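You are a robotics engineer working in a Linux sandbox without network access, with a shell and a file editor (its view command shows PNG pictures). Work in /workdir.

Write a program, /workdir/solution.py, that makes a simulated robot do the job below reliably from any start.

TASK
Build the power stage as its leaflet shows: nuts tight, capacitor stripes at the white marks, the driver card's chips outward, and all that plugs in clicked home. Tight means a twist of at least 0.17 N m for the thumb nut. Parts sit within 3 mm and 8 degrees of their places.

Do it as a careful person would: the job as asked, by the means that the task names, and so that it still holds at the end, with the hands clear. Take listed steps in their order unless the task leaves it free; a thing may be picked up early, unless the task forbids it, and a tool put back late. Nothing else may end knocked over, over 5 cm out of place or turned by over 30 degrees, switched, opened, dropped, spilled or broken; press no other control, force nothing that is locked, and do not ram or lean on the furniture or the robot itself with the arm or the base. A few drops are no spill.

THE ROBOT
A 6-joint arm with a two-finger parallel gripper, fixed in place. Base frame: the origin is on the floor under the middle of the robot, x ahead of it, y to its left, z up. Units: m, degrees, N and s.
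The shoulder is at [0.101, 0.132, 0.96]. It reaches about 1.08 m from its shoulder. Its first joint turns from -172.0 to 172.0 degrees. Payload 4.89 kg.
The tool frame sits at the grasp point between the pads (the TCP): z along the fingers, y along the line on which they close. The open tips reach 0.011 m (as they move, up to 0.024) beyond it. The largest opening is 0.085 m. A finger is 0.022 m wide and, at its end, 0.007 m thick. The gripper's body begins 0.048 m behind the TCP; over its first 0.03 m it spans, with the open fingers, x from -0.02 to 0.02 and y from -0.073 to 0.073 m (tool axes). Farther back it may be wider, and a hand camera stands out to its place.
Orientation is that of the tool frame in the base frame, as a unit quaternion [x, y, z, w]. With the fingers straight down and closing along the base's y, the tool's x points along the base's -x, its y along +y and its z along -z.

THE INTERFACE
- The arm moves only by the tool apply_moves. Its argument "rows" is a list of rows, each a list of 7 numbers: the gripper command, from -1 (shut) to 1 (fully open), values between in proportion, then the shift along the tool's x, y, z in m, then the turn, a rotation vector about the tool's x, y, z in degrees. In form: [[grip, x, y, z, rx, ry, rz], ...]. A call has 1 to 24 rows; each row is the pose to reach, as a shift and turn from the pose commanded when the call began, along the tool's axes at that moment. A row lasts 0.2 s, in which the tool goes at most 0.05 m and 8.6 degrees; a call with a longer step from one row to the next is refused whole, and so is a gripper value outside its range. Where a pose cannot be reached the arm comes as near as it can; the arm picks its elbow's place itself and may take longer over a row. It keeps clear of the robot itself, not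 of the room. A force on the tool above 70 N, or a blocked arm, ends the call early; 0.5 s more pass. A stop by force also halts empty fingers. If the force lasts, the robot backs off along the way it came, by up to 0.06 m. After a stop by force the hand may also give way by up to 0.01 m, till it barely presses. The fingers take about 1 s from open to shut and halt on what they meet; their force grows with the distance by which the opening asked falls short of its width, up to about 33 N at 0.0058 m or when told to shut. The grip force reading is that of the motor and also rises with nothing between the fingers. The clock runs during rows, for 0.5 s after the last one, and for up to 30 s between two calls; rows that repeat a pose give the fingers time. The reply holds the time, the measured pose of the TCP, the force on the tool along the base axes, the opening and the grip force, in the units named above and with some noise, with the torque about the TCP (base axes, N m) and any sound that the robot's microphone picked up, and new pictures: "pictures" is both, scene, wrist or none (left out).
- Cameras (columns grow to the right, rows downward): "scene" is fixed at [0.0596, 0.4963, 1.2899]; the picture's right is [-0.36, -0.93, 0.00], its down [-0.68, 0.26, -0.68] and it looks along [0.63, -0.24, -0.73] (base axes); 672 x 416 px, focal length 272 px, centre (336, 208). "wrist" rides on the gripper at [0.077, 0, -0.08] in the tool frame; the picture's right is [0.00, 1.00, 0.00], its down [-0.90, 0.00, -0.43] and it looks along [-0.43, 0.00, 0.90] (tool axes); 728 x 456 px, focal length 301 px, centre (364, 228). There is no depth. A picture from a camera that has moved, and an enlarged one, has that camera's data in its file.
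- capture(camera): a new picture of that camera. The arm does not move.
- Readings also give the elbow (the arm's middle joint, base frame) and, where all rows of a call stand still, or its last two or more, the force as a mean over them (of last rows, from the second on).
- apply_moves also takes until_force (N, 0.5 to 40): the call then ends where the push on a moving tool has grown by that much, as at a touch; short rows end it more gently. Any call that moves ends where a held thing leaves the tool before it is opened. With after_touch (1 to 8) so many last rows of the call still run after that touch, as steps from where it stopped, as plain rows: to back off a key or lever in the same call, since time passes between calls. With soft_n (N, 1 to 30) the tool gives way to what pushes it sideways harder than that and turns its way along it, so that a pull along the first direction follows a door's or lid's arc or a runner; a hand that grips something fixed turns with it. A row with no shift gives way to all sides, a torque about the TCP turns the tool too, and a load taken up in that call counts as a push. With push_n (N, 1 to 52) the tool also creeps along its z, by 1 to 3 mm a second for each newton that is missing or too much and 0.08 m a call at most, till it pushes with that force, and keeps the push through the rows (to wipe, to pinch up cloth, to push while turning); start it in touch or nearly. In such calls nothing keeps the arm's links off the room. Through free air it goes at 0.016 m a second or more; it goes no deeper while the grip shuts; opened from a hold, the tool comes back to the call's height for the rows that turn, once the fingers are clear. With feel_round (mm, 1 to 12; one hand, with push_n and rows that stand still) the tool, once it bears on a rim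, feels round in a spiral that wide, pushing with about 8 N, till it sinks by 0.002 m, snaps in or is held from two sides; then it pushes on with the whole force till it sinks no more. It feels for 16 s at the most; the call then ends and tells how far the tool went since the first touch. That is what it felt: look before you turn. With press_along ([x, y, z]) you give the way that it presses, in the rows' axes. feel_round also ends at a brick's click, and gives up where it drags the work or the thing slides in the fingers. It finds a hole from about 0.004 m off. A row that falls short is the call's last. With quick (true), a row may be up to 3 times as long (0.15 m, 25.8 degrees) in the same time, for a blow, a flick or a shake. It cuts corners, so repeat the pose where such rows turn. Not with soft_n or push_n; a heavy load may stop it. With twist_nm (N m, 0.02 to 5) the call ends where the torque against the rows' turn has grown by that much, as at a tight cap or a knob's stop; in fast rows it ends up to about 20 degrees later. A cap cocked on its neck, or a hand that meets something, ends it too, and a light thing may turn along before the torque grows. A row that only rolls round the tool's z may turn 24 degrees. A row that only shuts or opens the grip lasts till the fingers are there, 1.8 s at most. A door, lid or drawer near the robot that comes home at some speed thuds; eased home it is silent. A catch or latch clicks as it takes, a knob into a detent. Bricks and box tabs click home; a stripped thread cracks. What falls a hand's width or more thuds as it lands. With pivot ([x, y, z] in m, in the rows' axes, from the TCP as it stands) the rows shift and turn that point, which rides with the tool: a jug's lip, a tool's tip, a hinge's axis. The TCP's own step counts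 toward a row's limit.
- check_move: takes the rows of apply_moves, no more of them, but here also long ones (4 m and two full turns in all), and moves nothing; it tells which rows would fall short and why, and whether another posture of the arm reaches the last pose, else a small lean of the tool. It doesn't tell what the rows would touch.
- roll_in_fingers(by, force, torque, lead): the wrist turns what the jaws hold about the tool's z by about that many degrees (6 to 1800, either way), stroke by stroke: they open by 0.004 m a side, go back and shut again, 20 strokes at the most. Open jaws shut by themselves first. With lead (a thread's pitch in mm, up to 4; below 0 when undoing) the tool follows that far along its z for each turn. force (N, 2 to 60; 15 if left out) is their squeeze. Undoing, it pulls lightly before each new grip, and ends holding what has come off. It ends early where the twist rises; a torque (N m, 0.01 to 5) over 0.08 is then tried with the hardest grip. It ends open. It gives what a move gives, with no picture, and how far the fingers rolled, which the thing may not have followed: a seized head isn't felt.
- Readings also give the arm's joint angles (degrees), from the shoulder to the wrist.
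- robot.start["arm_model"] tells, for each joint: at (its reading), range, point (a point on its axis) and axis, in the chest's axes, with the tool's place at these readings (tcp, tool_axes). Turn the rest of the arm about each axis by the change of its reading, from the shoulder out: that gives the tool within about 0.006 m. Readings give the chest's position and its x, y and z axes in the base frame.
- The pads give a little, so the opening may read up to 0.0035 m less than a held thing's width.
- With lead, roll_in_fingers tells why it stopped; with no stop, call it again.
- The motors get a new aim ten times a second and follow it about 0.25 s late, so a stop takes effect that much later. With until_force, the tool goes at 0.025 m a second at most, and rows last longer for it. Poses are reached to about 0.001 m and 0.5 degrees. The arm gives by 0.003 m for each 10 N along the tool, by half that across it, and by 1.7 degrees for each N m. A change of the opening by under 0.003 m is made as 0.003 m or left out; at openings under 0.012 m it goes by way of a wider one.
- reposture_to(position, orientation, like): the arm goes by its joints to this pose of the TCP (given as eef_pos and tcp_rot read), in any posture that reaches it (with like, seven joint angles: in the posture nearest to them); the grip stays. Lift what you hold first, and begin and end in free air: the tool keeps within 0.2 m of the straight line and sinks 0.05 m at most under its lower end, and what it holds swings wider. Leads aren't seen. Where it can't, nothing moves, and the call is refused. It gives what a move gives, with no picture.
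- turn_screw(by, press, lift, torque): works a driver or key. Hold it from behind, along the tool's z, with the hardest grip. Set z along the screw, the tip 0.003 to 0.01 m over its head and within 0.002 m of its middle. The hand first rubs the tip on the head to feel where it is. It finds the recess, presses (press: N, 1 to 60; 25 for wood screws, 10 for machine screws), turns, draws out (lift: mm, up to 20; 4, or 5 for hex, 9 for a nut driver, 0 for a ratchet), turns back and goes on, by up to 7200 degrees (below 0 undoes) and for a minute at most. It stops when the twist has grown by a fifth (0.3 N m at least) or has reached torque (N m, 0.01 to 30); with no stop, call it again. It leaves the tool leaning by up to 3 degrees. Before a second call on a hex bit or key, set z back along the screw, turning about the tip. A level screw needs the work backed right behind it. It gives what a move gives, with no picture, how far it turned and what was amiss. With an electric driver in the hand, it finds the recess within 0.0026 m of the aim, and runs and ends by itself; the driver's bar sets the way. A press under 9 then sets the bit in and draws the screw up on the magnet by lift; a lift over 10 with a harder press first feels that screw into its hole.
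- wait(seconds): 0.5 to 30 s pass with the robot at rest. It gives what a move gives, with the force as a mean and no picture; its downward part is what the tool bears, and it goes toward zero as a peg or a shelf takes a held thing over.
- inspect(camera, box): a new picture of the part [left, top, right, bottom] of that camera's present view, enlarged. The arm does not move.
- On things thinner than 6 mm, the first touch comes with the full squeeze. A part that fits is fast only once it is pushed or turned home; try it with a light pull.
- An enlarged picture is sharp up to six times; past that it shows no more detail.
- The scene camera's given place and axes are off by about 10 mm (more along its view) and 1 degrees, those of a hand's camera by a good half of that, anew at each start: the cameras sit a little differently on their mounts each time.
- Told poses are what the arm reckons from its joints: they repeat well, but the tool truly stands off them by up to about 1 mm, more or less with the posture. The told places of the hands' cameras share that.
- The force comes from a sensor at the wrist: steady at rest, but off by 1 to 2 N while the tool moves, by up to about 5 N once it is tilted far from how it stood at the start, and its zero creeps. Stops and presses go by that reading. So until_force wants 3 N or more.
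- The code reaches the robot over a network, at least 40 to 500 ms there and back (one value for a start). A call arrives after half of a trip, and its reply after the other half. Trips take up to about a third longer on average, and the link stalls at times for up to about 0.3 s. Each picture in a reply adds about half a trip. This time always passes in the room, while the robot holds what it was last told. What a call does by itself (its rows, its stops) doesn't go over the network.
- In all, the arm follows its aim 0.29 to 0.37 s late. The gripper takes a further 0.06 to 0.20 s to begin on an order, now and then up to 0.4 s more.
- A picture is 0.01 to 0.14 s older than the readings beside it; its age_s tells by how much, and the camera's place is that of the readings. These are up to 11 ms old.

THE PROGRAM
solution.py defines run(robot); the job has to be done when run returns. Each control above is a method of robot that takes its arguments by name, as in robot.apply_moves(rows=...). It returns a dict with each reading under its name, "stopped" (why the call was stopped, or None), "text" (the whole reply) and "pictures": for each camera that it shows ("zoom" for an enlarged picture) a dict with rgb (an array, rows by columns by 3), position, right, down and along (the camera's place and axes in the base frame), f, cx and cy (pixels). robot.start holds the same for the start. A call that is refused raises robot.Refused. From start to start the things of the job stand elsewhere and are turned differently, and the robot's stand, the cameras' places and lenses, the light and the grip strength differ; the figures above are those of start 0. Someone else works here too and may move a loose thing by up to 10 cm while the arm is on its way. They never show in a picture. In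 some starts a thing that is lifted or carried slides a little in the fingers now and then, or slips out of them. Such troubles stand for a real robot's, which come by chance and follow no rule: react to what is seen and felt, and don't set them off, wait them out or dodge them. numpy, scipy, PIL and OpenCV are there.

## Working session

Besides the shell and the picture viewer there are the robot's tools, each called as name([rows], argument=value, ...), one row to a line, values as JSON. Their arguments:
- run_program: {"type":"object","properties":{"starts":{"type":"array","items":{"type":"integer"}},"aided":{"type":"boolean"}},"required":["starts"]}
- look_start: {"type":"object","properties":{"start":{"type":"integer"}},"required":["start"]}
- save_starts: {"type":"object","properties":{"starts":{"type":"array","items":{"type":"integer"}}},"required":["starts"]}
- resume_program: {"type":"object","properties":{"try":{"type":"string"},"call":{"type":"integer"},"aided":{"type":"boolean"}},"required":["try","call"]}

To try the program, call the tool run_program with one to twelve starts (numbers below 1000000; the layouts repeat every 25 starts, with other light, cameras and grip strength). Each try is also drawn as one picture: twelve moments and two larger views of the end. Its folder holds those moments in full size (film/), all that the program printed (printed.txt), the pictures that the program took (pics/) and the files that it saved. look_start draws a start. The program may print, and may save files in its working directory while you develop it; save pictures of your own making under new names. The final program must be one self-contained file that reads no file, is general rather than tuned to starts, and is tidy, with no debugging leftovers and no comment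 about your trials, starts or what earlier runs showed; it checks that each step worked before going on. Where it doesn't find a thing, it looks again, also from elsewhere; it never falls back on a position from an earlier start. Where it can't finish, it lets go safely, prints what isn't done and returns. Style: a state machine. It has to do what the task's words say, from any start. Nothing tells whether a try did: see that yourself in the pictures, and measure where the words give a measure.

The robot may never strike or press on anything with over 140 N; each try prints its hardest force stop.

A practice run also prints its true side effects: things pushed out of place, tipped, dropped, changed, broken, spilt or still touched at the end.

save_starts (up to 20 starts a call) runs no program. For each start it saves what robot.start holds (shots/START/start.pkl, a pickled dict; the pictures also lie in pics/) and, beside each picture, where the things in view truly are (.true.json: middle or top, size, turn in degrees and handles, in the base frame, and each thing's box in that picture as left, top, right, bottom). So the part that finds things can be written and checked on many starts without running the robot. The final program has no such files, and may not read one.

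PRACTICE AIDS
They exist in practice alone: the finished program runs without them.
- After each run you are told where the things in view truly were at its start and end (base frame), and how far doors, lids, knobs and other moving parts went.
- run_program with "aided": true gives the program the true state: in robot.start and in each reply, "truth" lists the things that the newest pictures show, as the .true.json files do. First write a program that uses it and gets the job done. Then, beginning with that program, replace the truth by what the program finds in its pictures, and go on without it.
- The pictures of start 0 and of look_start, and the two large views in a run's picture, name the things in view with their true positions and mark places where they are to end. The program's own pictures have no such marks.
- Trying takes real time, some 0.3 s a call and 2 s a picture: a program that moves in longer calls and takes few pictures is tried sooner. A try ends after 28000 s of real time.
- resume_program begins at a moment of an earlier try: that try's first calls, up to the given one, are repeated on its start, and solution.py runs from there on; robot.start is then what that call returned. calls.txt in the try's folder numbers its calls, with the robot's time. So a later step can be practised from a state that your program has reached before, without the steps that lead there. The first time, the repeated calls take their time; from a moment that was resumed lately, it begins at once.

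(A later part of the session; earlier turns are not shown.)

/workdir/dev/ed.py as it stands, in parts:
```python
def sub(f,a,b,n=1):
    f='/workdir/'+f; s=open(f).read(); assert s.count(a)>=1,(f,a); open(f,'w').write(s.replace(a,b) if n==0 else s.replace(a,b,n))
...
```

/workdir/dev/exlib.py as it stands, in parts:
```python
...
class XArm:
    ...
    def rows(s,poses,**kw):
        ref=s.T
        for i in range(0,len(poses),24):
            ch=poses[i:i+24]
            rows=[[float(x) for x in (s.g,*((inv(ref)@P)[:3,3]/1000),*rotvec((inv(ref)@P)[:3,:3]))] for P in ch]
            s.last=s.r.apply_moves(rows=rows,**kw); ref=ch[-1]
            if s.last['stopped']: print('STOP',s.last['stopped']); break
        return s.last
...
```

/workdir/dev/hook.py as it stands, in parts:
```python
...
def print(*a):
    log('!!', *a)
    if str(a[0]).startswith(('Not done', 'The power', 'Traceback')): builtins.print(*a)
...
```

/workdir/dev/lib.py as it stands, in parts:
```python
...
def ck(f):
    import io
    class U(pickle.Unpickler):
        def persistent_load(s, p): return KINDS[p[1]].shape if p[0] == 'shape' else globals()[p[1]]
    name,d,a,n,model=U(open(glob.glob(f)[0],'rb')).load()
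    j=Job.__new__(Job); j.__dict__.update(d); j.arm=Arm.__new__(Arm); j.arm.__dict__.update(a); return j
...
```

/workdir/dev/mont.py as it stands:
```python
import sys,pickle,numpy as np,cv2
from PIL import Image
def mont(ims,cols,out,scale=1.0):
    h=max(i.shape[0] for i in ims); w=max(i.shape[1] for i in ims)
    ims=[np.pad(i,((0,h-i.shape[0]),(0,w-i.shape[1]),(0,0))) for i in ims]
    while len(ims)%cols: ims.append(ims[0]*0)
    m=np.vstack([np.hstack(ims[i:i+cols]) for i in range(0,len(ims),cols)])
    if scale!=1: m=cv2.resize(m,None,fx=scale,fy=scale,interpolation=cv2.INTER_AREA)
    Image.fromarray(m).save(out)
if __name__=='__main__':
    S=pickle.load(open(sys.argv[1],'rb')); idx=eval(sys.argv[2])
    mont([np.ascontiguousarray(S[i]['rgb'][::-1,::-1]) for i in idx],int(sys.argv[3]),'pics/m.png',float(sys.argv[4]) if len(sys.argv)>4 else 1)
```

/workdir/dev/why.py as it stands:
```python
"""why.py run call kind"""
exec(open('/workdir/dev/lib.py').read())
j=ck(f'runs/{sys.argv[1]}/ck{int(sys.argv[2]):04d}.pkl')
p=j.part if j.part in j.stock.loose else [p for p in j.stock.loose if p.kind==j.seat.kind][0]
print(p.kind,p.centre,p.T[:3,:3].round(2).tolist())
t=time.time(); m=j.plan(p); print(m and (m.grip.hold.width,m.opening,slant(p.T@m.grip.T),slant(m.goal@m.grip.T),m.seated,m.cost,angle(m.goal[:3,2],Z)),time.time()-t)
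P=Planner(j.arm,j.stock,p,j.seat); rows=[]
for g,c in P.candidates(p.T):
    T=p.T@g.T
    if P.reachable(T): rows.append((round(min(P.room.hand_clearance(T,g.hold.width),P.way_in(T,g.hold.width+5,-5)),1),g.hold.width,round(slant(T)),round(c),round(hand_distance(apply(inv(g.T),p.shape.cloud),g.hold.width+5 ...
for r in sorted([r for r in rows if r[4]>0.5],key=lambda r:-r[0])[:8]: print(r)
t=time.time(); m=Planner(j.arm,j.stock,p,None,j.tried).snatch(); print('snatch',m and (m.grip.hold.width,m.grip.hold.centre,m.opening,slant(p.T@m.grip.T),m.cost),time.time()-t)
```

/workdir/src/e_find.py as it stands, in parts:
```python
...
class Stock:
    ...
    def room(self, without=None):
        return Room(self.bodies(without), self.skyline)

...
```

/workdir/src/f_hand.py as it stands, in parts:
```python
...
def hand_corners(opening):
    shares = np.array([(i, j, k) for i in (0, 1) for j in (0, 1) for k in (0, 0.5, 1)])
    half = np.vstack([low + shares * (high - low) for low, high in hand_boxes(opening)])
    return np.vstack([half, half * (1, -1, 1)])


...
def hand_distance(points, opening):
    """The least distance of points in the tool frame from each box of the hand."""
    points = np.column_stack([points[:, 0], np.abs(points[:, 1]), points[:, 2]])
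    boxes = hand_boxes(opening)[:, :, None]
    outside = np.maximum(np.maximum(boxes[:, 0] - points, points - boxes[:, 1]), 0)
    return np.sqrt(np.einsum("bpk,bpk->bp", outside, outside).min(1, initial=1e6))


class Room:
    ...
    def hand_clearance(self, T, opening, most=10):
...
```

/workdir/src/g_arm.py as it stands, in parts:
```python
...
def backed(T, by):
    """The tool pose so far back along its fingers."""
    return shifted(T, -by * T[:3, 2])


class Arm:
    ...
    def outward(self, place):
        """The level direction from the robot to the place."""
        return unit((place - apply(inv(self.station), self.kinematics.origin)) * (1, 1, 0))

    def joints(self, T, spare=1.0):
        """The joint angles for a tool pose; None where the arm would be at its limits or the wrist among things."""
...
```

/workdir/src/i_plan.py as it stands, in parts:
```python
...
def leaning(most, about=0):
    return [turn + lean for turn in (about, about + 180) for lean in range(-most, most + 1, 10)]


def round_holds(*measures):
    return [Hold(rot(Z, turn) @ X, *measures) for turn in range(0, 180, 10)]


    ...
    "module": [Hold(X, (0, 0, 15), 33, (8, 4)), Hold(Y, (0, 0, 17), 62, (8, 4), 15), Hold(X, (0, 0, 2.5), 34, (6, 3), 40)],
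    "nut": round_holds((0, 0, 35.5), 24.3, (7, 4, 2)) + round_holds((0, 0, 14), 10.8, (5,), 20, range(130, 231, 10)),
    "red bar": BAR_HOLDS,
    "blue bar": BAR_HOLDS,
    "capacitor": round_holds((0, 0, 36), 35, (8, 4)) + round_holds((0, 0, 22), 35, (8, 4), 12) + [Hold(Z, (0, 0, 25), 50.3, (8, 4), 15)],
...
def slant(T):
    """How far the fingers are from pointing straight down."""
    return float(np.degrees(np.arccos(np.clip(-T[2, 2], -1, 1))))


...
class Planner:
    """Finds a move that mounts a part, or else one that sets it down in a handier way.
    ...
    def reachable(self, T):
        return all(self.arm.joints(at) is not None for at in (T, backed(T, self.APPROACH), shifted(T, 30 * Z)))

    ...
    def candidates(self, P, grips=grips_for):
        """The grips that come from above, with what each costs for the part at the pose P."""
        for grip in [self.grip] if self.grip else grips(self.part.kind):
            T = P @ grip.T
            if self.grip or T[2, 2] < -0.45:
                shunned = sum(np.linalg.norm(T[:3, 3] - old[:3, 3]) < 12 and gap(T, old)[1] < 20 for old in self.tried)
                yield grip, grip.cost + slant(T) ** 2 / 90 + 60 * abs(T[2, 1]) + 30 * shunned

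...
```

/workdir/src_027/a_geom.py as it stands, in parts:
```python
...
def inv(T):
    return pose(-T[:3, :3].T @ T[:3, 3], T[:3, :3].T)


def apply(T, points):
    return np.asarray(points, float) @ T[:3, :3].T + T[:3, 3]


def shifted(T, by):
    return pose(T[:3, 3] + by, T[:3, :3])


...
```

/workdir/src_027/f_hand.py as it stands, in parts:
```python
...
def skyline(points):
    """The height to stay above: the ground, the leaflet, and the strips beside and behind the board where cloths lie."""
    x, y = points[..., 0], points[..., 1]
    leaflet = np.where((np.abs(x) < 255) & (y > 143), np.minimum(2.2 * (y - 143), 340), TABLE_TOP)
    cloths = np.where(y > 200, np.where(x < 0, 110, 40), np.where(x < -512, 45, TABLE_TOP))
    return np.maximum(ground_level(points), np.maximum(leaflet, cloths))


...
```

```bash
cd /workdir && cat src/b_shapes.py src/c_models.py
```

```text
# ---------------------------------------------------------------- shapes

def sphere_points(count):
    k = np.arange(count) + 0.5
    z, turn = 1 - 2 * k / count, np.pi * (1 + 5 ** 0.5) * k
    return np.column_stack([np.sqrt(1 - z * z) * np.cos(turn), np.sqrt(1 - z * z) * np.sin(turn), z])


DIRECTIONS = sphere_points(200)

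# Each colour as it looks beside the kitting board: red, green, blue, the spread of its shading, and its sheen.
COLOURS = {"other": (128, 128, 128, 0.5, 0), "board": (144, 137, 114, 0.19, 3), "table": (69, 97, 130, 0.19, 11),
           "metal": (138, 138, 134, 0.33, 25), "green": (25, 92, 53, 0.31, 34), "red": (140, 39, 31, 0.33, 15),
           "blue": (43, 85, 175, 0.27, 16), "brass": (144, 117, 49, 0.37, 20), "white": (228, 228, 218, 0.28, 7),
           "black": (40, 40, 39, 0.4, 22), "pink": (228, 164, 167, 0.13, 7), "copper": (145, 78, 36, 0.36, 16),
           "navy": (35, 47, 92, 0.28, 30), "orange": (208, 101, 24, 0.21, 19), "yellow": (226, 190, 20, 0.31, 21)}
COLOUR_INDEX = {name: i for i, name in enumerate(COLOURS)}


class Solid:
    """A convex piece of one colour. A piece that is not drawn only hides and obstructs."""

    def __init__(self, points, colour, drawn=True):
        self.points, self.colour, self.drawn = np.array(points, float), colour, drawn
        self.hull = ConvexHull(self.points)
        self.planes = np.unique(self.hull.equations.round(4) + 0.0, axis=0)

    def moved(self, T):
        return Solid(apply(T, self.points), self.colour, self.drawn)

    def edges(self, step):
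        """Rows of point, tangent and the two face normals along the edges."""
        rows, normals = [], self.hull.equations[:, :3]
        for i, (corners, beside) in enumerate(zip(self.hull.simplices, self.hull.neighbors)):
            for k, j in enumerate(beside):
                if j > i and normals[i] @ normals[j] < 0.999:
                    a, b = self.points[np.delete(corners, k)]
                    count = max(1, round(np.linalg.norm(b - a) / step))
                    rows += [np.r_[a + (b - a) * (n + 0.5) / count, unit(b - a), normals[i], normals[j]] for n in range(count)]
        return rows

    def surface(self, area, rng):
        """Rows of point and normal, one for so much area."""
        a, b, c = self.points[self.hull.simplices].transpose(1, 0, 2)
        total = np.cumsum(np.linalg.norm(np.cross(b - a, c - a), axis=1) / 2)
        face = np.searchsorted(total, np.arange(area / 2, total[-1], area))
        s, t = np.sqrt(rng.random((len(face), 1))), (np.arange(len(face))[:, None] * 0.618034) % 1
        return np.hstack([a[face] * (1 - s) + s * (b[face] * (1 - t) + c[face] * t), self.hull.equations[face, :3]])


def box(xs, ys, zs, colour, bevel=0.0, drawn=True):
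    low, high = np.array([sorted(r) if np.ndim(r) else (-r, r) for r in (xs, ys, zs)], float).T
    signs = np.array([(i, j, k) for i in (-1, 1) for j in (-1, 1) for k in (-1, 1)])
    cuts = bevel * (1 - np.eye(3)) if bevel else np.zeros((1, 3))
    return Solid(np.vstack([(low + high) / 2 + signs * ((high - low) / 2 - cut) for cut in cuts]), colour, drawn)


def lathe(profile, colour, at=(0, 0), sides=24, drawn=True):
    """A piece turned about z from (radius, z) pairs."""
    turn = np.arange(sides) * 2 * np.pi / sides
    return Solid([(at[0] + r * np.cos(a), at[1] + r * np.sin(a), z) for r, z in profile for a in turn], colour, drawn)


def circle(centre, radius, count=20):
    """Edge rows of a hole's or rim's outline in a face that looks up."""
    turn = (np.arange(count) + 0.5) * 2 * np.pi / count
    return [np.r_[np.array(centre) + radius * np.array([c, s, 0]), -s, c, 0, Z, Z] for c, s in zip(np.cos(turn), np.sin(turn))]


class Shape:
    """A rigid thing made of solids, with samples of its edges and of its surface."""

    def __init__(self, solids, lines=(), step=2.0):
        self.solids, self.step = solids, step
        self.planes = np.vstack([s.planes for s in solids])
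        self.first = np.cumsum([0] + [len(s.planes) for s in solids[:-1]])
        corners = np.vstack([s.points for s in solids])
        self.corners = corners[ConvexHull(corners).vertices]
        self.middle = (corners.min(0) + corners.max(0)) / 2
        self.radius = np.linalg.norm(corners - self.middle, axis=1).max()
        half = np.ptp(corners, axis=0) / 2
        self.levers = np.sqrt((half ** 2).sum() - half ** 2)
        self.lines = list(lines)

    def distance(self, points):
        """How far outside the points lie (a lower bound near corners); below 0 inside."""
        return np.maximum.reduceat(points @ self.planes[:, :3].T + self.planes[:, 3], self.first, axis=1).min(1)

    def hides(self, points, eye):
        """Whether the shape lies between each point and the eye."""
        near = points @ self.planes[:, :3].T + self.planes[:, 3]
        rise = (self.planes[:, :3] @ eye + self.planes[:, 3]) - near
        share = -near / np.where(np.abs(rise) < 1e-9, 1e-9, rise)
        enter = np.maximum.reduceat(np.where(rise < 0, share, 0), self.first, axis=1)
        leave = np.minimum.reduceat(np.where(rise >= 0, share, 1), self.first, axis=1)
        return (np.maximum(enter, 0) + 0.002 < np.minimum(leave, 1)).any(1)

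    @cached_property
    def edges(self):
        """Edge rows, and the solid that each belongs to (-1 for lines on a face)."""
        groups = [s.edges(self.step) if s.drawn else [] for s in self.solids]
        owner = np.array([i for i, rows in enumerate(groups) for _ in rows] + [-1] * len(self.lines))
        rows = np.array(sum(groups, []) + self.lines)
        outside = self.distance(rows[:, :3] + 0.05 * (rows[:, 6:9] + rows[:, 9:])) > -0.1
        return rows[outside], owner[outside]

    @cached_property
    def skin(self):
        """Surface points, their normals and colours, and the area that each stands for."""
        rng = np.random.default_rng(0)
        whole, parts = sum(s.hull.area for s in self.solids), []
        for s in self.solids:
            area = min(whole / 900, s.hull.area / 36)
            parts += [np.r_[row, COLOUR_INDEX[s.colour], area] for row in s.surface(area, rng)]
        rows = np.array(parts)
        rows = rng.permutation(rows[self.distance(rows[:, :3] + 0.06 * rows[:, 3:6]) > 0]).astype(np.float32)
        return rows[:, :3], rows[:, 3:6], rows[:, 6].astype(int), rows[:, 7]

    @cached_property
    def cloud(self):
        """Points that outline the shape as an obstacle."""
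        points = np.vstack([self.edges[0][:, :3], self.skin[0], self.corners])
        return points[np.unique((points / 2.5).round(), axis=0, return_index=True)[1]]

    @cached_property
    def exposure(self):
        """The area that each surface point shows toward each of DIRECTIONS."""
        points, normals, _, area = self.skin
        lifted = points + 0.1 * normals
        return np.array([area * np.maximum(normals @ d, 0) * ~self.hides(lifted, self.middle + 200 * d)
                         for d in DIRECTIONS], np.float32)

    @cached_property
    def least_area(self):
        """An area that the shape shows from nearly every side."""
        return float(np.percentile(self.exposure.sum(1), 15))


class Body:
    """A shape at a pose."""

    def __init__(self, shape, T):
        self.shape, self.T = shape, T

    @property
    def centre(self):
        return apply(self.T, self.shape.middle)

    def distance(self, points):
        return self.shape.distance(apply(inv(self.T), points))

    def hides(self, points, eye):
        rays = unit(points - eye)
        near = np.linalg.norm(np.cross(rays, self.centre - eye), axis=1) < self.shape.radius
        hidden, back = np.zeros(len(points), bool), inv(self.T)
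        if near.any():
            hidden[near] = self.shape.hides(apply(back, points[near]), apply(back, eye))
        return hidden


# ---------------------------------------------------------------- the kit
# The station frame has its origin on the kitting board under the middle of the chassis,
# x along the chassis from the fan to the transformer, y toward the leaflet and z up.
# Each part's frame has its origin in the middle of its underside.

BOARD_HEIGHT = 750.0
TABLE_TOP, TABLE_EDGE, BASE_TOP, SINK_TOP, PCB_TOP, STUD_TOP = -10.0, -250.0, 6.0, 46.0, 18.0, 66.0
LEAFLET_HALF, LEAFLET_SLOPE = 212.0, 2.2
PEGS = [(x, -150) for x in (-170, -120, -70, -20)]
STUDS = [(x, y) for y in (40, -40) for x in (-45, -105)]
RINGS = [(72, y) for y in (48, 0, -48)]


def socket(at, inner, walls, top, colour):
    (x, y), (a, b), (c, d), zs = at, inner, walls, (PCB_TOP, top)
    return [box((x + s * a, x + s * (a + c)), (y - b - d, y + b + d), zs, colour, 0.6) for s in (-1, 1)] + \
           [box((x - a - 1, x + a + 1), (y + s * b, y + s * (b + d)), zs, colour, 0.6) for s in (-1, 1)]


def chassis_shape():
    solids = [box(190, 82, (0, BASE_TOP - 0.4), "metal"), box((-145, -5), 56, (5, SINK_TOP), "metal"),
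              box((2.3, 186), 78, (16, PCB_TOP), "green")]
    solids += [lathe([(2.45, SINK_TOP), (2.45, STUD_TOP - 1.5), (1.5, STUD_TOP)], "metal", at, 12) for at in STUDS]
    for y, colour in ((12, "red"), (-12, "blue")):
        solids += [lathe([(7.6, PCB_TOP), (7.6, 74.2), (6.7, 75.2)], colour, (15, y), 6),
                   lathe([(2.4, 75), (2.4, 85), (1.2, 87)], "brass", (15, y), 12)]
    solids += [box((94.1, 101.7), (y - 7.5, y + 7.5), (PCB_TOP, PCB_TOP + 0.7), "white") for _, y in RINGS]
    solids += socket((143, -10), (14.4, 11.4), (3.4, 3.4), 26.3, "white")
    solids += socket((143, -58), (30.5, 1.4), (4.4, 4.4), 28.3, "white")
    for s in (-1, 1):
        solids += [box((143 + s * 28.7, 143 + s * 31.5), (19.5, 72.5), (PCB_TOP, 25), "black", 0.6),
                   box((-181, -149), (s * 30.8, s * 33.7), (5, 38), "metal", 0.6)]
        for t in (-1, 1):
            solids += [box((143 + s * 14.3, 143 + s * 29), (46 + t * 23.7, 46 + t * 26.5), (PCB_TOP, 25), "black", 0.6),
                       box((-165 + t * 13.3, -165 + t * 16), (s * 23, s * 31), (5, 38), "metal", 0.6)]
    rims = [row for at in RINGS for radius in (18, 20.8) for row in circle((*at, 26), radius, 36)]
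    return Shape(solids, rims, 3.0)


def bench_shape():
    solids = [box(430, (-200, 130), (TABLE_TOP, 0), "board"), box(750, (TABLE_EDGE, 450), (-40, TABLE_TOP), "table"),
              box((-60, 60), (104, 122), (0, 0.3), "other"), box((275, 345), (58, 72), (0, 10), "black")]
    solids += [lathe([(2.2, 0), (2.2, 12.5)], "metal", at, 8) for at in PEGS]
    solids += [box((x - 3.5, x + 3.5), (y - 9.5, y + 9.5), (0, 6), "black") for x in (70, 160) for y in (-125, -170)]
    solids += [box((x - 11, x + 11), (y - 3, y + 3), (0, 7.8), "black") for x in (-344, -272) for y in (12, 68)]
    return Shape(solids)


def plate_shape():
    return Shape([box(19, 50, (0, 2), "pink")], circle((0, 40, 2), 3.1) + circle((0, -40, 2), 3.1))


def module_shape():
    solids = [box(17, 47, (0, 5), "metal"), box(16.5, 31, (5, 24), "white", 1.2)]
    for y in (-12, 12):
        solids += [box(8, (y - 6.8, y + 6.8), (24, 27.2), "metal", 0.7),
                   lathe([(2.35, 27), (2.35, 36.2), (1.2, 38.2)], "brass", (0, y), 12)]
    return Shape(solids, circle((0, 40, 5), 3.1) + circle((0, -40, 5), 3.1))


def nut_shape():
    return Shape([lathe([(5.4, 0), (5.4, 30)], "brass"), lathe([(5.05, 40.9), (5.05, 41.2)], "brass"),
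                  lathe([(11, 30), (11.85, 30.8), (11.85, 40.2), (11, 41)], "black")], step=1.5)


def bar_shape(colour):
    return Shape([box(71, 7, (0, 3), "copper")] + [box((x - 12, x + 12), 7, (3, 20.2), colour, 2) for x in (-30, 30)],
                 sum((circle((x, 0, 3), 3.1) for x in (-60, 0, 60)), []))


def capacitor_shape():
    return Shape([lathe([(16.3, 0), (17.5, 1.2), (17.5, 48.8), (16.3, 50)], "navy"), lathe([(13.55, 49.9), (13.55, 50.2)], "metal"),
                  box((17, 17.7), 4.2, (1.7, 49.5), "white"), box((8.3, 17.3), 4.15, (50, 50.55), "white")])


def relay_shape():
    corners = [(i * (14 - c), j * (11 - c), z) for c, z in ((1.2, 0), (0, 1.2), (0, 30)) for i in (-1, 1) for j in (-1, 1)]
    return Shape([Solid(corners, "orange"), box(10.5, 7.2, (30, 30.35), "orange")], step=1.5)


def transformer_shape():
    return Shape([box(28, 23, (0, 7), "black"), box(27.7, 10, (7, 55.8), "black", 1), box(18.3, 21, (16.7, 46.3), "yellow", 5)])


def card_shape():
    solids = [box(30, 1, (0, 52), "green"), box(27.2, 1.1, (0.5, 7.7), "brass")]
    solids += [box(xs, (-1, -4), (33, 45.5), "black", 0.7) for xs in ((-26, 0), (8, 24))]
    solids += [box((x - 6.1, x + 6.1), (-1, -4), (15.4, 28.2), colour, 0.8) for x, colour in ((-19, "yellow"), (0, "red"), (19, "yellow"))]
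    return Shape(solids)


def fan_shape():
    faces = [pose((0, 0, 30), rot(Y, turn)) for turn in (90, -90)]
    hubs = [lathe([(7, 12.4), (7, 12.6)], "white").moved(T) for T in faces]
    rims = [np.r_[apply(T, row[:3]), (row[3:].reshape(3, 3) @ T[:3, :3].T).ravel()] for T in faces for row in circle((0, 0, 12.5), 27.2, 40)]
    return Shape([box(12.5, 30, (0, 60), "black"), *hubs], rims)


@dataclass
class Kind:
    shape: Shape
    mark: tuple             # colours by which it is spotted, and the width of that patch
    lookalikes: np.ndarray  # turns about its middle after which it looks much the same


def turns(*pairs):
    """All products of turns about the given axes by the given angles."""
    products = [np.eye(3)]
    for axis, angles in pairs:
        products = [R @ rot(axis, a) for R in products for a in angles]
    return np.array(products)


HALVES, QUARTERS = (0, 180), (0, 90, 180, 270)
KINDS = {
    "transformer": Kind(transformer_shape(), (["yellow"], 30), turns((Y, QUARTERS))),
    "card": Kind(card_shape(), (["green"], 25), turns((Y, QUARTERS), (Z, HALVES))),
    "capacitor": Kind(capacitor_shape(), (["navy"], 35), turns((X, HALVES), (Z, range(0, 360, 30)))),
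    "module": Kind(module_shape(), (["white"], 35), turns((Y, QUARTERS))),
    "plate": Kind(plate_shape(), (["pink"], 38), turns((Y, HALVES))),
    "red bar": Kind(bar_shape("red"), (["red"], 18), turns((X, QUARTERS))),
    "blue bar": Kind(bar_shape("blue"), (["blue"], 18), turns((X, QUARTERS))),
    "fan": Kind(fan_shape(), (["black"], 40), turns((Y, (0, 90)))),
    "relay": Kind(relay_shape(), (["orange"], 28), turns((Z, (0, 90)), (X, (0, 90)), (Y, (0, 90)))),
    "nut": Kind(nut_shape(), (["black", "brass"], 22), turns((X, HALVES))),
}
CHASSIS, BENCH = Body(chassis_shape(), np.eye(4)), Body(bench_shape(), np.eye(4))

# The turns about its middle after which a part does its duty just as well.
SAME = {kind: turns((Z, HALVES)) for kind in KINDS} | {
    "plate": turns((Z, HALVES), (Y, HALVES)), "fan": turns((Z, HALVES), (X, QUARTERS)),
    "nut": turns((Z, range(0, 360, 15))), "capacitor": turns(), "card": turns()}


@lru_cache
def equivalents(kind):
    middle = KINDS[kind].shape.middle
    return [pose(middle, R) @ pose(-middle) for R in SAME[kind]]


class Part(Body):
    """A part of the kit, with the measures of its last fit."""

    def __init__(self, kind, T):
        super().__init__(KINDS[kind].shape, T)
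        self.kind = kind
        self.edges = self.colour = self.area = self.score = 0.0
        self.sunk = False

    @property
    def plain(self):
        """Whether the pictures leave no doubt that it is there."""
        coloured = self.colour > 0.5 - 2 * max(self.edges - 0.65, 0)
        return self.edges > 0.45 and coloured and self.area > 0.4 * self.shape.least_area and not self.sunk


@dataclass(eq=False)
class Seat:
    kind: str
    place: tuple
    lead: float         # how far above its place the part meets what guides it
    rest: float = 1.5   # how far above its place a light push leaves it
    clicks: bool = True
    part: Part = None
    steps: int = 0


SEATS = [*(Seat("plate", (x, 0, SINK_TOP), 19, 0.5, False) for x in (-45, -105)),
         *(Seat("module", (x, 0, SINK_TOP + 2), 18, 0, False) for x in (-45, -105)),
         *(Seat("nut", (x, y, SINK_TOP + 7), 13, 5, False) for x, y in STUDS),
         Seat("red bar", (-45, 12, 75.2), 12), Seat("blue bar", (-45, -12, 75.2), 12),
         *(Seat("capacitor", (x, y, PCB_TOP), 8) for x, y in RINGS),
         Seat("relay", (143, -10, PCB_TOP), 8.3), Seat("transformer", (143, 46, PCB_TOP), 7),
         Seat("card", (143, -58, PCB_TOP), 10.3), Seat("fan", (-165, 0, BASE_TOP), 32, 0, False)]
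```

```bash
cd /workdir && ls runs/045_start39 | head -40; python3 dev/why.py 045_start39 276; tail -30 runs/045_start39/log.txt
```

```text
calls.txt
ck0270.pkl
ck0274.pkl
ck0276.pkl
ck0280.pkl
ck0282.pkl
ck0286.pkl
ck0288.pkl
ck0292.pkl
ck0294.pkl
ck0298.pkl
ck0300.pkl
ck0304.pkl
ck0306.pkl
ck0310.pkl
ck0312.pkl
ck0316.pkl
ck0318.pkl
ck0322.pkl
ck0324.pkl
ck0328.pkl
ck0330.pkl
ck0334.pkl
film
film.png
log.txt
pics
printed.txt
solution.py
views.pkl
nut [-258.999  131.382    6.273] [[-0.27, -0.74, -0.62], [-0.4, -0.5, 0.77], [-0.88, 0.45, -0.17]]
None 3.37861704826355
(np.float64(-2.6), 24.3, 13, 31, np.float64(2.8), None)
(np.float64(-3.2), 10.8, 31, 33, np.float64(2.5), None)
(np.float64(-3.2), 10.8, 31, 33, np.float64(2.5), None)
(np.float64(-3.9), 24.3, 51, 52, np.float64(2.8), None)
(np.float64(-4.2), 24.3, 25, 46, np.float64(2.8), None)
(np.float64(-4.2), 24.3, 41, 34, np.float64(2.8), None)
(np.float64(-4.3), 10.8, 41, 41, np.float64(2.5), None)
(np.float64(-4.3), 10.8, 31, 38, np.float64(2.5), None)
snatch None 1.9416966438293457
#300 t1138 CHOOSE nut
#300 t1138 LOCATE nut
!! LOCATE: no way to take the nut
#304 t1143 RECOVER nut
   #306 apply_moves {'until_force': 15} p[-282.92   89.71  198.29] F[-0.07  0.21 -0.9 ] w85.3  
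#306 t1154 CHOOSE nut
#306 t1154 LOCATE nut
!! LOCATE: no way to take the nut
#310 t1159 RECOVER nut
   #312 apply_moves {'until_force': 15} p[-213.4   119.01  197.69] F[ 0.21 -0.07 -0.2 ] w85.3  
#312 t1170 CHOOSE nut
#312 t1170 LOCATE nut
!! LOCATE: no way to take the nut
#316 t1175 RECOVER nut
   #318 apply_moves {'until_force': 15} p[-258.79  117.49  222.39] F[ 0.42 -0.14 -1.4 ] w85.3  
#318 t1186 CHOOSE nut
#318 t1186 LOCATE nut
!! LOCATE: no way to take the nut
#322 t1191 RECOVER nut
   #324 apply_moves {'until_force': 15} p[-211.55  131.03  198.89] F[ 0.85 -0.   -1.4 ] w85.3  
#324 t1201 CHOOSE nut
#324 t1201 LOCATE nut
!! LOCATE: no way to take the nut
#328 t1206 RECOVER nut
   #330 apply_moves {'until_force': 15} p[-280.33   53.44  186.69] F[-0.64  0.07 -0.6 ] w85.3  
#330 t1217 CHOOSE nut
#330 t1217 LOCATE nut
!! LOCATE: no way to take the nut
#334 t1222 RECOVER nut
!! Not done: nut, red bar, blue bar, capacitor, capacitor, capacitor, relay, transformer, card, fan.
```

```bash
cd /workdir && cat src/e_find.py
```

```text
# ---------------------------------------------------------------- fitting by colour

SHADES = 44


def shade_cells(rgb):
    """Index into a table over all colours, with finer steps in the dark."""
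    cell = (np.clip(rgb / 256, 0, 0.999) ** 0.75 * SHADES).astype(int)
    return (cell[..., 0] * SHADES + cell[..., 1]) * SHADES + cell[..., 2]


def colour_table(light):
    """How likely each cell is for each colour, under a light that scales red, green and blue."""
    rng, table, count = np.random.default_rng(0), [], 20000
    shade, tint = rng.normal(size=(count, 1)), np.exp(rng.normal(0, 0.015, (count, 3)))
    glare, wash = rng.exponential(1, (count, 1)), rng.random((count, 1))
    for *rgb, spread, sheen in COLOURS.values():
        drawn = np.hypot(rgb * tint * np.maximum(1 + spread * shade, 0.1), sheen * glare) * light
        top = drawn.max(1, keepdims=True)
        drawn += (top - drawn) * np.clip((top - 163) / 320, 0, 1) * wash
        drawn = np.minimum(drawn, 203 + 52 * np.tanh(np.maximum(drawn - 203, 0) / 52))
        counts = np.bincount(shade_cells(drawn), minlength=SHADES ** 3).astype(np.float32) / count
        table.append(ndimage.gaussian_filter(counts.reshape((SHADES,) * 3), 0.7).ravel())
    table[COLOUR_INDEX["other"]] = np.mean(table[1:], axis=0)
    return np.column_stack(table) + 1e-7


def lighting(rgb, expected):
    """The light in a picture, judged by the known surfaces in it."""
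    ratios = [rgb[expected == COLOUR_INDEX["board"]] / (150, 143, 120), rgb[expected == COLOUR_INDEX["table"]] / (77, 105, 138)]
    if sum(map(len, ratios)) < 1500:
        ratios.append(rgb[expected == COLOUR_INDEX["metal"]] / (170, 171, 170))
    ratios = np.vstack(ratios) + 0.01
    level = ratios.mean(1)
    plain = np.abs(np.log(ratios / level[:, None])).max(1) < 0.15
    if plain.sum() < 200:
        return np.ones(3)
    return np.median(ratios[plain] / level[plain, None], axis=0) * np.percentile(level[plain], 60)


class Evidence:
    """For each pixel of a view, how much better each colour explains it than the known bodies do."""

    def __init__(self, view, known):
        self.view = view
        self.depth, expected = view.render(known)
        if view.likelihood is None:
            rgb = cv2.resize(view.rgb, expected.shape[::-1], interpolation=cv2.INTER_AREA)
            view.likelihood = colour_table(lighting(rgb, expected))[shade_cells(rgb)]
        prior = cv2.blur(np.eye(len(COLOURS), dtype=np.float32)[expected], (3, 3)) + 0.01
        self.gain = np.clip(np.log(view.likelihood / (prior * view.likelihood).sum(2, keepdims=True)), -3, 3)

    def weigh(self, shape, R, p, count, focus):
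        """The evidence for the shape at each of the poses R, p, and the area on which it rests (mm2 at the focus)."""
        view = self.view
        points, _, colours, _ = shape.skin
        toward = np.einsum("nji,nj->ni", R, view.eye - p) - shape.middle
        area = shape.exposure[(toward @ DIRECTIONS.T).argmax(1), :count] * max(len(points) / count, 1)
        turn = (view.T[:3, :3].T @ R).astype(np.float32)
        seen = (turn @ points[:count].T) + ((p - view.eye) @ view.T[:3, :3]).astype(np.float32)[:, :, None]
        depth = np.maximum(seen[:, 2], 20)
        rows, columns = self.depth.shape
        column, row = [(seen[:, k] / depth * (view.f / 2) + np.float32(view.principal[k] / 2 + 0.25)).astype(np.int32) for k in (0, 1)]
        inside = (column > 0) & (column < columns) & (row > 0) & (row < rows)
        pixel = (row * columns + column) * inside
        area *= inside * (depth < self.depth.ravel()[pixel] + 6) * (np.float32(view.project(focus)[1]) / depth) ** 2
        return (area * self.gain.ravel()[pixel * len(COLOURS) + colours[:count]]).sum(1), area.sum(1)

    def blobs(self, colours, width):
        """Pixels at the middles of patches of these colours, about so many mm wide, the plainest first."""
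        strength = np.maximum(self.gain[..., [COLOUR_INDEX[c] for c in colours]].max(2), 0) * (self.depth > 150)
        size = width * self.view.f / 2 / np.median(self.depth)
        strength = cv2.GaussianBlur(strength, (0, 0), size / 3) - 0.8 * cv2.blur(strength, (int(5 * size),) * 2)
        rows, columns = np.nonzero((strength == ndimage.maximum_filter(strength, int(size) + 2)) & (strength > 0.5))
        return [(strength[r, c], np.array([2 * c + 0.5, 2 * r + 0.5])) for r, c in zip(rows, columns)]


def ground_level(points, wider=0.0):
    """The height of the table, the board or the chassis under the points, with each step taken so much wider."""
    x, y = points[..., 0], points[..., 1]
    level = np.where((np.abs(x) < 430 + wider) & (np.abs(y + 35) < 165 + wider), 0, TABLE_TOP)
    level = np.where((np.abs(x) < 190 + wider) & (np.abs(y) < 82 + wider), np.where(x > 2 - wider, PCB_TOP, BASE_TOP), level)
    return np.where((np.abs(x + 75) < 70 + wider) & (np.abs(y) < 56 + wider), SINK_TOP, level)


class Skyline:
    """The height to stay above: the ground, the leaflet, and the strips beside and behind the board where cloths lie.

    Without the pose of its foot, the leaflet is taken to be as near and as wide as it can be.
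    """

    def __init__(self, foot=None):
        self.back, self.half = (pose(-145 * Y), 300) if foot is None else (inv(foot), LEAFLET_HALF + 10)

    def __call__(self, points):
        x, y, local = points[..., 0], points[..., 1], apply(self.back, points)
        leaflet = (np.abs(local[..., 0]) < self.half) * np.minimum(LEAFLET_SLOPE * (local[..., 1] + 6), 340) + TABLE_TOP
        cloths = np.where(y > 200, np.where(x < 0, 110, 40), np.where(x < -512, 45, TABLE_TOP))
        return np.maximum(ground_level(points), np.maximum(leaflet, cloths))

    def bears(self, place):
        """Whether a part could lie at the place, on the table and in the open."""
        return abs(place[0]) < 745 and TABLE_EDGE + 6 < place[1] < 300 and self(place) <= max(place[2], ground_level(place))


def perch_level(bodies):
    """A function like ground_level that tells how high these bodies may prop up a part that has fallen on them."""
    cells = lambda points: tuple(np.clip((points[..., k] / 4 + half).astype(int), 0, 2 * half) for k, half in enumerate((60, 35)))
    heights, cloud = np.full((121, 71), TABLE_TOP), np.vstack([apply(body.T, body.shape.cloud) for body in bodies])
    np.maximum.at(heights, cells(cloud), cloud[:, 2])
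    heights = ndimage.maximum_filter(heights, 11)
    return lambda points: np.maximum(ground_level(points), heights[cells(points)])


def clearances(shape, R, p, *levels):
    """How far the shape floats over each of the levels, at each of the poses."""
    points = shape.corners[::1 + len(shape.corners) // 40] @ R.transpose(0, 2, 1) + p[:, None]
    return np.array([(points[..., 2] - level(points)).min(1) for level in levels])


SIDES = np.array([rot(X, a) for a in QUARTERS] + [rot(Y, a) for a in (90, -90)])


def label_contrast(T, views):
    """How much paler the middle of a relay's top is than its border; None where no view shows that end."""
    facing = [unit(view.eye - apply(T, 30 * Z)) @ T[:3, 2] for view in views]
    if max(facing) < 0.22:
        return None
    view, along = views[int(np.argmax(facing))], np.linspace(-1, 1, 11)
    inner, outer = [[(9 * a, s * y, 30) for a in along for s in (-1, 1)] + [(s * x, 5.6 * a, 30) for a in along for s in (-1, 1)]
                    for x, y in ((9, 5.6), (11.8, 8.6))]
    shades = cv2.remap(view.features, view.project(apply(T, [inner, outer]))[0].astype(np.float32), None, cv2.INTER_LINEAR)
    return float(np.median((shades[0] - shades[1]) @ (1, -1, 0)))


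class Search:
    """Fits one kind of part to the evidence of a few views."""

    def __init__(self, kind, evidence, stock):
        self.kind, self.shape, self.evidence = kind, KINDS[kind].shape, evidence
        self.perch, self.skyline = perch_level([CHASSIS, *stock.mounted]), stock.skyline
        self.seats = [seat for seat in SEATS if seat.kind == kind and not any(np.allclose(part.T[:3, 3], seat.place) for part in stock.mounted)]
        self.views, self.depths = [e.view for e in evidence], [e.depth for e in evidence]
        self.rng = np.random.default_rng(0)

    def merit(self, R, p, focus, count=2000):
        evidence, area = np.sum([e.weigh(self.shape, R, p, count, focus) for e in self.evidence], axis=0)
        lift, afloat = clearances(self.shape, R, p, ground_level, self.perch)
        return evidence - area * np.minimum(0.03 * np.maximum(afloat - 9, 0) + 0.1 * np.maximum(-lift - 2, 0), 0.8), area

    def promises(self, part):
        return self.merit(part.T[None, :3, :3], part.T[None, :3, 3], part.centre)[0][0] > 0

    def seated(self):
        """Parts that have fallen into a free seat, as far as the colours suggest any."""
        parts = [Part(self.kind, pose(seat.place + lift * Z)) for seat in self.seats for lift in (seat.rest, seat.lead)]
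        return [part for part in parts if self.promises(part)]

    def seeds(self):
        """Places worth a search, each with the view that shows it, the likeliest first."""
        found = [(1.5, part.centre, max(self.views, key=lambda view: view.margin(part.centre))) for part in self.seated()]
        seeds = []
        for e in self.evidence:
            for strength, pixel in e.blobs(*KINDS[self.kind].mark):
                behind = e.view.eye + e.view.rays(pixel) * lookup(e.depth, pixel)
                place = e.view.on_level(pixel, np.clip(behind[2], TABLE_TOP, 80) + 15)
                found.append((strength * (0.2 if astray(place) else 1) + 0.002 * min(e.view.margin(place), 100), place, e.view))
        for _, place, view in sorted(found, key=lambda f: -f[0]):
            if self.skyline.bears(place) and all(np.linalg.norm(place - other) > 18 for other, _ in seeds):
                seeds.append((place, view))
        return seeds

    def climb(self, R, centre, focus, schedule, level=False):
        """Improves the best of the poses by ever smaller random steps, or only by slides if level; the best comes first."""
        middle, rng = self.shape.middle, self.rng
        for keep, children, step, count in schedule:
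            R, centre = np.repeat(R[:keep], children, 0), np.repeat(centre[:keep], children, 0)
            size = step * rng.random((len(R), 1)) * (np.arange(len(R))[:, None] % children > 0)
            turn, shift = rng.normal(size=(2, len(R), 3)) * size * (rng.random((2, len(R), 3)) < 0.6)
            if level:
                R = Rotation.from_rotvec(turn * Z * 1.5 / self.shape.radius).as_matrix() @ R
            else:
                R = R @ Rotation.from_rotvec(turn * 1.5 / np.maximum(self.shape.levers, 12)).as_matrix()
            centre = centre + shift * (1, 1, not level)
            merit = self.merit(R, centre - R @ middle, focus, count)[0].reshape(-1, children)
            best = (merit.argmax(1) + np.arange(len(merit)) * children)[np.argsort(-merit.max(1))]
            R, centre = R[best], centre[best]
        return R, centre

    def parts(self, R, centre):
        return [Part(self.kind, pose(c - r @ self.shape.middle, r)) for r, c in zip(R, centre)]

    def scatter(self, R, place):
        """Centres that put the turned shape on the ground or a perch where the first view shows the place; the best comes first."""
        rng, shape = self.rng, self.shape
        marked = shape.skin[0][np.isin(shape.skin[2], [COLOUR_INDEX[c] for c in KINDS[self.kind].mark[0]])]
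        anchor = 0.7 * marked[rng.integers(0, len(marked), len(R))] + 0.3 * marked.mean(0)
        p = place + rng.normal(0, 3, (len(R), 3)) - np.einsum("nij,nj->ni", R, anchor)
        ray, perched = unit(place - self.views[0].eye), np.clip(rng.uniform(-0.9, 1.2, len(R)), 0, 1)
        lift = lambda p: ((1 - perched, perched) * clearances(shape, R, p, ground_level, self.perch)).sum(0)
        p -= np.clip(lift(p), -55, 55)[:, None] * ray / ray[2]
        p[:, 2] -= lift(p)
        order = np.argsort(-self.merit(R, p, place, 160)[0])
        return R[order], (p + R @ shape.middle)[order]

    def rough(self, place):
        """Parts near the place that suit the colours, lying on each of their sides or askew, the best first."""
        def spin(count, lean):
            angles = np.column_stack([self.rng.uniform(0, 7, count), self.rng.normal(0, lean, count), self.rng.uniform(0, 7, count)])
            return Rotation.from_euler("ZXZ", angles).as_matrix()

        found = [self.climb(*self.scatter(spin(400, 0) @ side, place), place, [(8, 10, 6, 160)] * 2 + [(3, 16, 4, 300)] * 2, True)
                 for side in SIDES]
        askew = self.scatter(spin(1000, 0.25) @ SIDES[self.rng.integers(0, 6, 1000)], place)
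        askew = self.climb(*askew, place, [(24, 10, 6, 160)] * 3 + [(8, 16, 4, 300)] * 2)
        R, centre = (np.concatenate([best[k][:1] for best in found] + [askew[k][:2]]) for k in (0, 1))
        return self.parts(*self.climb(R, centre, place, [(8, 16, 3, 300)] * 2 + [(6, 16, 2, 600)] * 2))

    def grain(self, part):
        return max(view.grain(part.centre) for view in self.views)

    def refine(self, part, reaches=(2.5, 2, 1.5, 1.5, 1, 1, 0.7, 0.5), prior=None):
        fit_edges(part, self.views, self.depths, np.maximum(reaches, 0.75 * self.grain(part)), prior)
        return self.rate(part)

    def rate(self, part):
        """Notes on the part the share of its edges that are met and how well its colours agree."""
        grain = self.grain(part)
        part.edges = fit_edges(Body(self.shape, part.T), self.views, self.depths, (max(0.7, 1.1 * grain),))
        merit, area = self.merit(part.T[None, :3, :3], part.T[None, :3, 3], part.centre)
        part.area, part.colour = area[0], merit[0] / max(area[0], 1)
        length = sum(len(Outline(e.view, part, e.depth).rows) for e in self.evidence) * self.shape.step
        corners = apply(part.T, self.shape.corners)
        part.sunk = (ground_level(corners, -8) - corners[:, 2]).max() > 3 + 5 * grain
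        part.score = merit[0] + (part.edges - 0.4) * 24 * length - 3 * area[0] * part.sunk
        return part

    def best_of(self, parts, *reaches):
        return max((self.refine(part, *reaches) for part in parts), key=lambda part: part.score)

    def polish(self, part):
        """The best fit among the part's pose and those that could be mistaken for it."""
        R, centre = part.T[:3, :3] @ KINDS[self.kind].lookalikes, part.centre
        rivals = self.parts(*self.climb(R, np.tile(centre, (len(R), 1)), centre, [(len(R), 16, 2, 600)] * 3))
        part = self.best_of([part, *rivals])
        if part.edges < 0.85:
            tipped = [part.T[:3, :3] @ rot(axis, a) for axis in (X, Y, Z) for a in (-20, 20)]
            part = self.best_of([part] + self.parts(tipped, [part.centre] * len(tipped)))
        part.T = max((part.T @ S for S in equivalents(self.kind)), key=lambda T: round(T[2, 2], 3))
        return self.label_up(part) if self.kind == "relay" else part

    def label_up(self, relay):
        """The relay turned so that its top is the end that bears the label."""
        poses = [relay.T @ pose(15 * Z, rot(Y, quarter)) @ pose(-15 * Z) for quarter in QUARTERS]
        contrasts = [label_contrast(T, self.views) for T in poses]
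        plainest = int(np.argmax([contrast or 0 for contrast in contrasts]))
        if (contrasts[plainest] or 0) > 0.08:
            return self.refine(Part("relay", poses[plainest]))
        return relay if contrasts[0] is None else self.refine(Part("relay", poses[2]))

    def find(self, place):
        """The part near the place, or None."""
        parts = [part for part in self.seated() if np.linalg.norm(part.centre - place) < 50] + self.rough(place)
        if not self.promises(parts[0]):
            return None
        part = self.best_of(parts, (3, 3, 2, 1.5, 1, 1))
        if part.edges < 0.25 or part.colour < 0:
            return None
        part = self.polish(part)
        return part if part.plain and self.skyline.bears(part.centre) else None


def astray(place):
    """Whether a place is so far from the board that what seems to lie there may well be something else."""
    return not (-500 < place[0] < 560 and -225 < place[1] < 160)


class Stock:
    """The parts that lie loose and those that are mounted, as the pictures last showed them."""

    def __init__(self, loose=(), mounted=(), skyline=Skyline()):
        self.loose, self.mounted, self.doubted, self.skyline = list(loose), list(mounted), [], skyline

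    def bodies(self, without=None):
        return [body for body in (BENCH, CHASSIS, *self.mounted, *self.loose) if body is not without]

    def room(self, without=None):
        return Room(self.bodies(without), self.skyline)

    def missing(self, kind):
        known = [part for part in self.loose + self.mounted if not astray(part.centre)]
        return sum(seat.kind == kind for seat in SEATS) - sum(part.kind == kind for part in known)

    def doubts(self, part):
        """How often a close look has failed to show such a part there."""
        return sum(other.kind == part.kind and np.linalg.norm(other.centre - part.centre) < 25 for other in self.doubted)

    def search(self, kind, views, without=None):
        return Search(kind, [Evidence(view, self.bodies(without)) for view in views], self)

    def confirm(self, part, views):
        """Fits a loose part anew where the views show it, and strikes it off if it is no longer there."""
        views = [view for view in views if view.frames(part)]
        if not views:
            return
        prior = (part.T, springs((9, 9, 0.2), (9, 9, 9))) if len(views) == 1 else None
        fresh = self.search(part.kind, views, part).refine(Part(part.kind, part.T), (3, 3, 2, 1.5, 1, 1, 0.7, 0.5), prior)
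        if not fresh.plain and fresh.area > 0.5 * len(views) * part.shape.least_area:
            self.loose.remove(part)
        elif fresh.plain and (len(views) > 1 or np.linalg.norm(fresh.centre - part.centre) > 3):
            part.T = fresh.T

    def seek(self, kind, views):
        """Looks for those parts of a kind that are not accounted for."""
        search, failures = self.search(kind, views), 0
        for place, view in search.seeds():
            if any(part.distance(place[None])[0] < 4 for part in self.loose if part.kind == kind):
                continue
            showing = sorted(search.evidence, key=lambda e: (e.view is not view, -e.view.margin(place)))
            part = Search(kind, showing[:1] + [e for e in showing[1:3] if e.view.margin(place) > -10], self).find(place)
            if part and self.doubts(part) < 2 and all(other.distance(part.centre[None])[0] > 1 for other in self.loose + self.mounted):
                self.loose.append(part)
                search = self.search(kind, views)
            else:
                failures += 1
            if self.missing(kind) <= 0 or failures > 7:
                return

    def update(self, views, fresh=None):
        for part in [part for part in self.loose if part is not fresh]:
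            self.confirm(part, views)
        for kind in KINDS:
            if self.missing(kind) > 0:
                self.seek(kind, views)
```

```bash
cd /workdir && cat > dev/t39.py <<'EOF'
exec(open('/workdir/dev/lib.py').read())
j=ck('runs/045_start39/ck0276.pkl')
p=j.part if j.part in j.stock.loose else [p for p in j.stock.loose if p.kind==j.seat.kind][0]
print(j.stock.skyline.half, inv(j.stock.skyline.back)[:3,3])
P=Planner(j.arm,j.stock,p,j.seat); rows=[]
for g,c in P.candidates(p.T):
    T=p.T@g.T
    if g.hold.width>20 and hand_distance(apply(inv(g.T),p.shape.cloud),g.hold.width+5).min()>0.5:
        cs=apply(T,hand_corners(g.hold.width+5)); d=cs[:,2]-j.stock.skyline(cs); k=d.argmin()
        rows.append((round(d.min(),1),P.reachable(T),[j.arm.joints(at) is not None for at in (T, backed(T, 45), shifted(T, 30 * Z))],round(slant(T)),cs[k].round().tolist(),T[:3,2].round(2).tolist(),T[:3,0].round(2).tolist(), round(P.room.hand_clearance(T,g.hold.width+5),1)))
for r in sorted(rows,key=lambda r:-r[0])[:25]: print(r)
print(np.linalg.norm((apply(j.arm.station,p.centre)-j.arm.kinematics.origin)[:2]), j.arm.outward(p.centre))
EOF
python3 dev/t39.py
```

```text
222.0 [-20. 162. -10.]
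(np.float64(-1.6), True, [True, True, True], 52, [-250.0, 149.0, -12.0], [-0.6, 0.51, -0.61], [-0.19, 0.65, 0.73], np.float64(-1.6))
(np.float64(-2.6), True, [True, True, True], 13, [-277.0, 121.0, -3.0], [0.16, 0.14, -0.98], [0.65, -0.76, -0.0], np.float64(-2.6))
(np.float64(-2.9), True, [True, True, True], 52, [-251.0, 150.0, -13.0], [-0.6, 0.51, -0.61], [-0.19, 0.65, 0.73], np.float64(-2.9))
(np.float64(-3.8), False, [False, True, False], 61, [-284.0, 126.0, -4.0], [-0.58, 0.65, -0.49], [-0.21, 0.46, 0.86], np.float64(-3.8))
(np.float64(-3.9), True, [True, True, True], 51, [-277.0, 129.0, -4.0], [-0.53, 0.56, -0.63], [-0.31, 0.56, 0.76], np.float64(-3.9))
(np.float64(-4.2), True, [True, True, True], 25, [-275.0, 121.0, -4.0], [0.4, 0.12, -0.91], [0.62, -0.77, 0.17], np.float64(-4.2))
(np.float64(-4.2), True, [True, True, True], 41, [-277.0, 129.0, -4.0], [-0.47, 0.46, -0.76], [0.4, -0.65, -0.64], np.float64(-4.2))
(np.float64(-4.2), True, [True, True, True], 41, [-277.0, 129.0, -4.0], [-0.47, 0.46, -0.76], [-0.4, 0.65, 0.64], np.float64(-4.2))
(np.float64(-4.4), True, [True, True, True], 16, [-277.0, 122.0, -4.0], [0.05, 0.27, -0.96], [0.67, -0.72, -0.17], np.float64(-4.4))
(np.float64(-4.4), True, [True, True, True], 16, [-277.0, 122.0, -4.0], [0.05, 0.27, -0.96], [-0.67, 0.72, 0.17], np.float64(-4.4))
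(np.float64(-4.6), True, [True, True, True], 13, [-276.0, 121.0, -5.0], [0.16, 0.14, -0.98], [0.65, -0.76, -0.0], np.float64(-4.6))
(np.float64(-4.7), True, [True, True, True], 21, [-241.0, 154.0, 5.0], [-0.19, 0.3, -0.94], [0.6, -0.72, -0.35], np.float64(-4.7))
(np.float64(-4.7), True, [True, True, True], 21, [-241.0, 154.0, 5.0], [-0.19, 0.3, -0.94], [-0.6, 0.72, 0.35], np.float64(-4.7))
(np.float64(-4.7), True, [True, True, True], 52, [-253.0, 151.0, -15.0], [-0.6, 0.51, -0.61], [-0.19, 0.65, 0.73], np.float64(-4.7))
(np.float64(-4.8), False, [False, True, False], 61, [-285.0, 127.0, -5.0], [-0.58, 0.65, -0.49], [-0.21, 0.46, 0.86], np.float64(-4.8))
(np.float64(-4.9), True, [True, True, True], 54, [-201.0, 159.0, 13.0], [-0.67, 0.47, -0.58], [-0.08, 0.73, 0.68], np.float64(-4.9))
(np.float64(-5.1), True, [True, True, True], 51, [-278.0, 130.0, -5.0], [-0.53, 0.56, -0.63], [-0.31, 0.56, 0.76], np.float64(-5.1))
(np.float64(-5.7), True, [True, True, True], 43, [-207.0, 166.0, 27.0], [-0.56, 0.39, -0.73], [0.29, -0.73, -0.61], np.float64(-5.7))
(np.float64(-5.7), True, [True, True, True], 43, [-207.0, 166.0, 27.0], [-0.56, 0.39, -0.73], [-0.29, 0.73, 0.61], np.float64(-5.7))
(np.float64(-5.9), True, [True, True, True], 38, [-283.0, 120.0, -6.0], [0.61, 0.09, -0.79], [0.52, -0.8, 0.31], np.float64(-5.9))
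(np.float64(-6.0), True, [True, True, True], 22, [-275.0, 122.0, -6.0], [0.28, 0.25, -0.92], [0.68, -0.74, 0.01], np.float64(-6.0))
(np.float64(-6.0), True, [True, True, True], 22, [-275.0, 122.0, -6.0], [0.28, 0.25, -0.92], [-0.68, 0.74, -0.01], np.float64(-6.0))
(np.float64(-6.0), True, [True, True, True], 25, [-275.0, 121.0, -6.0], [0.4, 0.12, -0.91], [0.62, -0.77, 0.17], np.float64(-6.0))
(np.float64(-6.1), True, [True, True, True], 51, [-285.0, 127.0, -6.0], [-0.53, 0.56, -0.63], [-0.31, 0.56, 0.76], np.float64(-6.1))
(np.float64(-6.2), True, [True, True, True], 24, [-277.0, 122.0, -6.0], [-0.07, 0.39, -0.92], [0.67, -0.66, -0.34], np.float64(-6.2))
822.7417191075118 [-0.257  0.966 -0.   ]
```

```bash
cd /workdir && cat > /tmp/e.py <<'EOF'
exec(open('/workdir/dev/ed.py').read())
sub(I,'''    "nut": round_holds((0, 0, 35.5), 24.3, (7, 4, 2)) + round_holds((0, 0, 14), 10.8, (5,), 20, range(130, 231, 10)),
''','''    "nut": round_holds((0, 0, 35.5), 24.3, (7, 4, 2)) + round_holds((0, 0, 14), 10.8, (5,), 20, range(130, 231, 10))
    + round_holds((0, 0, 10), 10.8, (4, 2), 60, leaning(20, 90)),
''')
EOF
python3 /tmp/e.py; cat dev/ed.py; python3 dev/why.py 045_start39 276
```

```text
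def sub(f,a,b,n=1):
    f='/workdir/'+f; s=open(f).read(); assert s.count(a)>=1,(f,a); open(f,'w').write(s.replace(a,b) if n==0 else s.replace(a,b,n))
A,B,C,D,E,F,G,H,I,J=['src/'+n+'.py' for n in 'a_geom b_shapes c_models d_vision e_find f_hand g_arm h_eyes i_plan j_job'.split()]
nut [-258.999  131.382    6.273] [[-0.27, -0.74, -0.62], [-0.4, -0.5, 0.77], [-0.88, 0.45, -0.17]]
(10.8, 24.8, 2.7382438222546477, 9.999999999999902, False, np.float64(80.08027731945893), 90.0) 3.214592695236206
(np.float64(5.3), 10.8, 3, 71, np.float64(2.5), (0, 24.8))
(np.float64(4.1), 10.8, 7, 76, np.float64(2.5), (np.float64(1.1917720259511952), 24.8))
(np.float64(3.5), 10.8, 10, 72, np.float64(2.5), (np.float64(3.091968230884305), 24.8))
(np.float64(3.4), 10.8, 11, 72, np.float64(2.5), (np.float64(4.391329490062645), 24.8))
(np.float64(3.4), 10.8, 11, 72, np.float64(2.5), (np.float64(4.391329490062645), 24.8))
(np.float64(3.3), 10.8, 3, 63, np.float64(2.5), (np.float64(5.344939726170992), 24.8))
(np.float64(2.8), 10.8, 13, 83, np.float64(2.5), (np.float64(15.133896931679828), 24.8))
(np.float64(2.3), 10.8, 13, 77, np.float64(2.5), (np.float64(16.1236401302304), 24.8))
snatch (10.8, (0, 0, 10), 24.8, 10.782337426527322, np.float64(62.34868149418295)) 1.5515837669372559
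```

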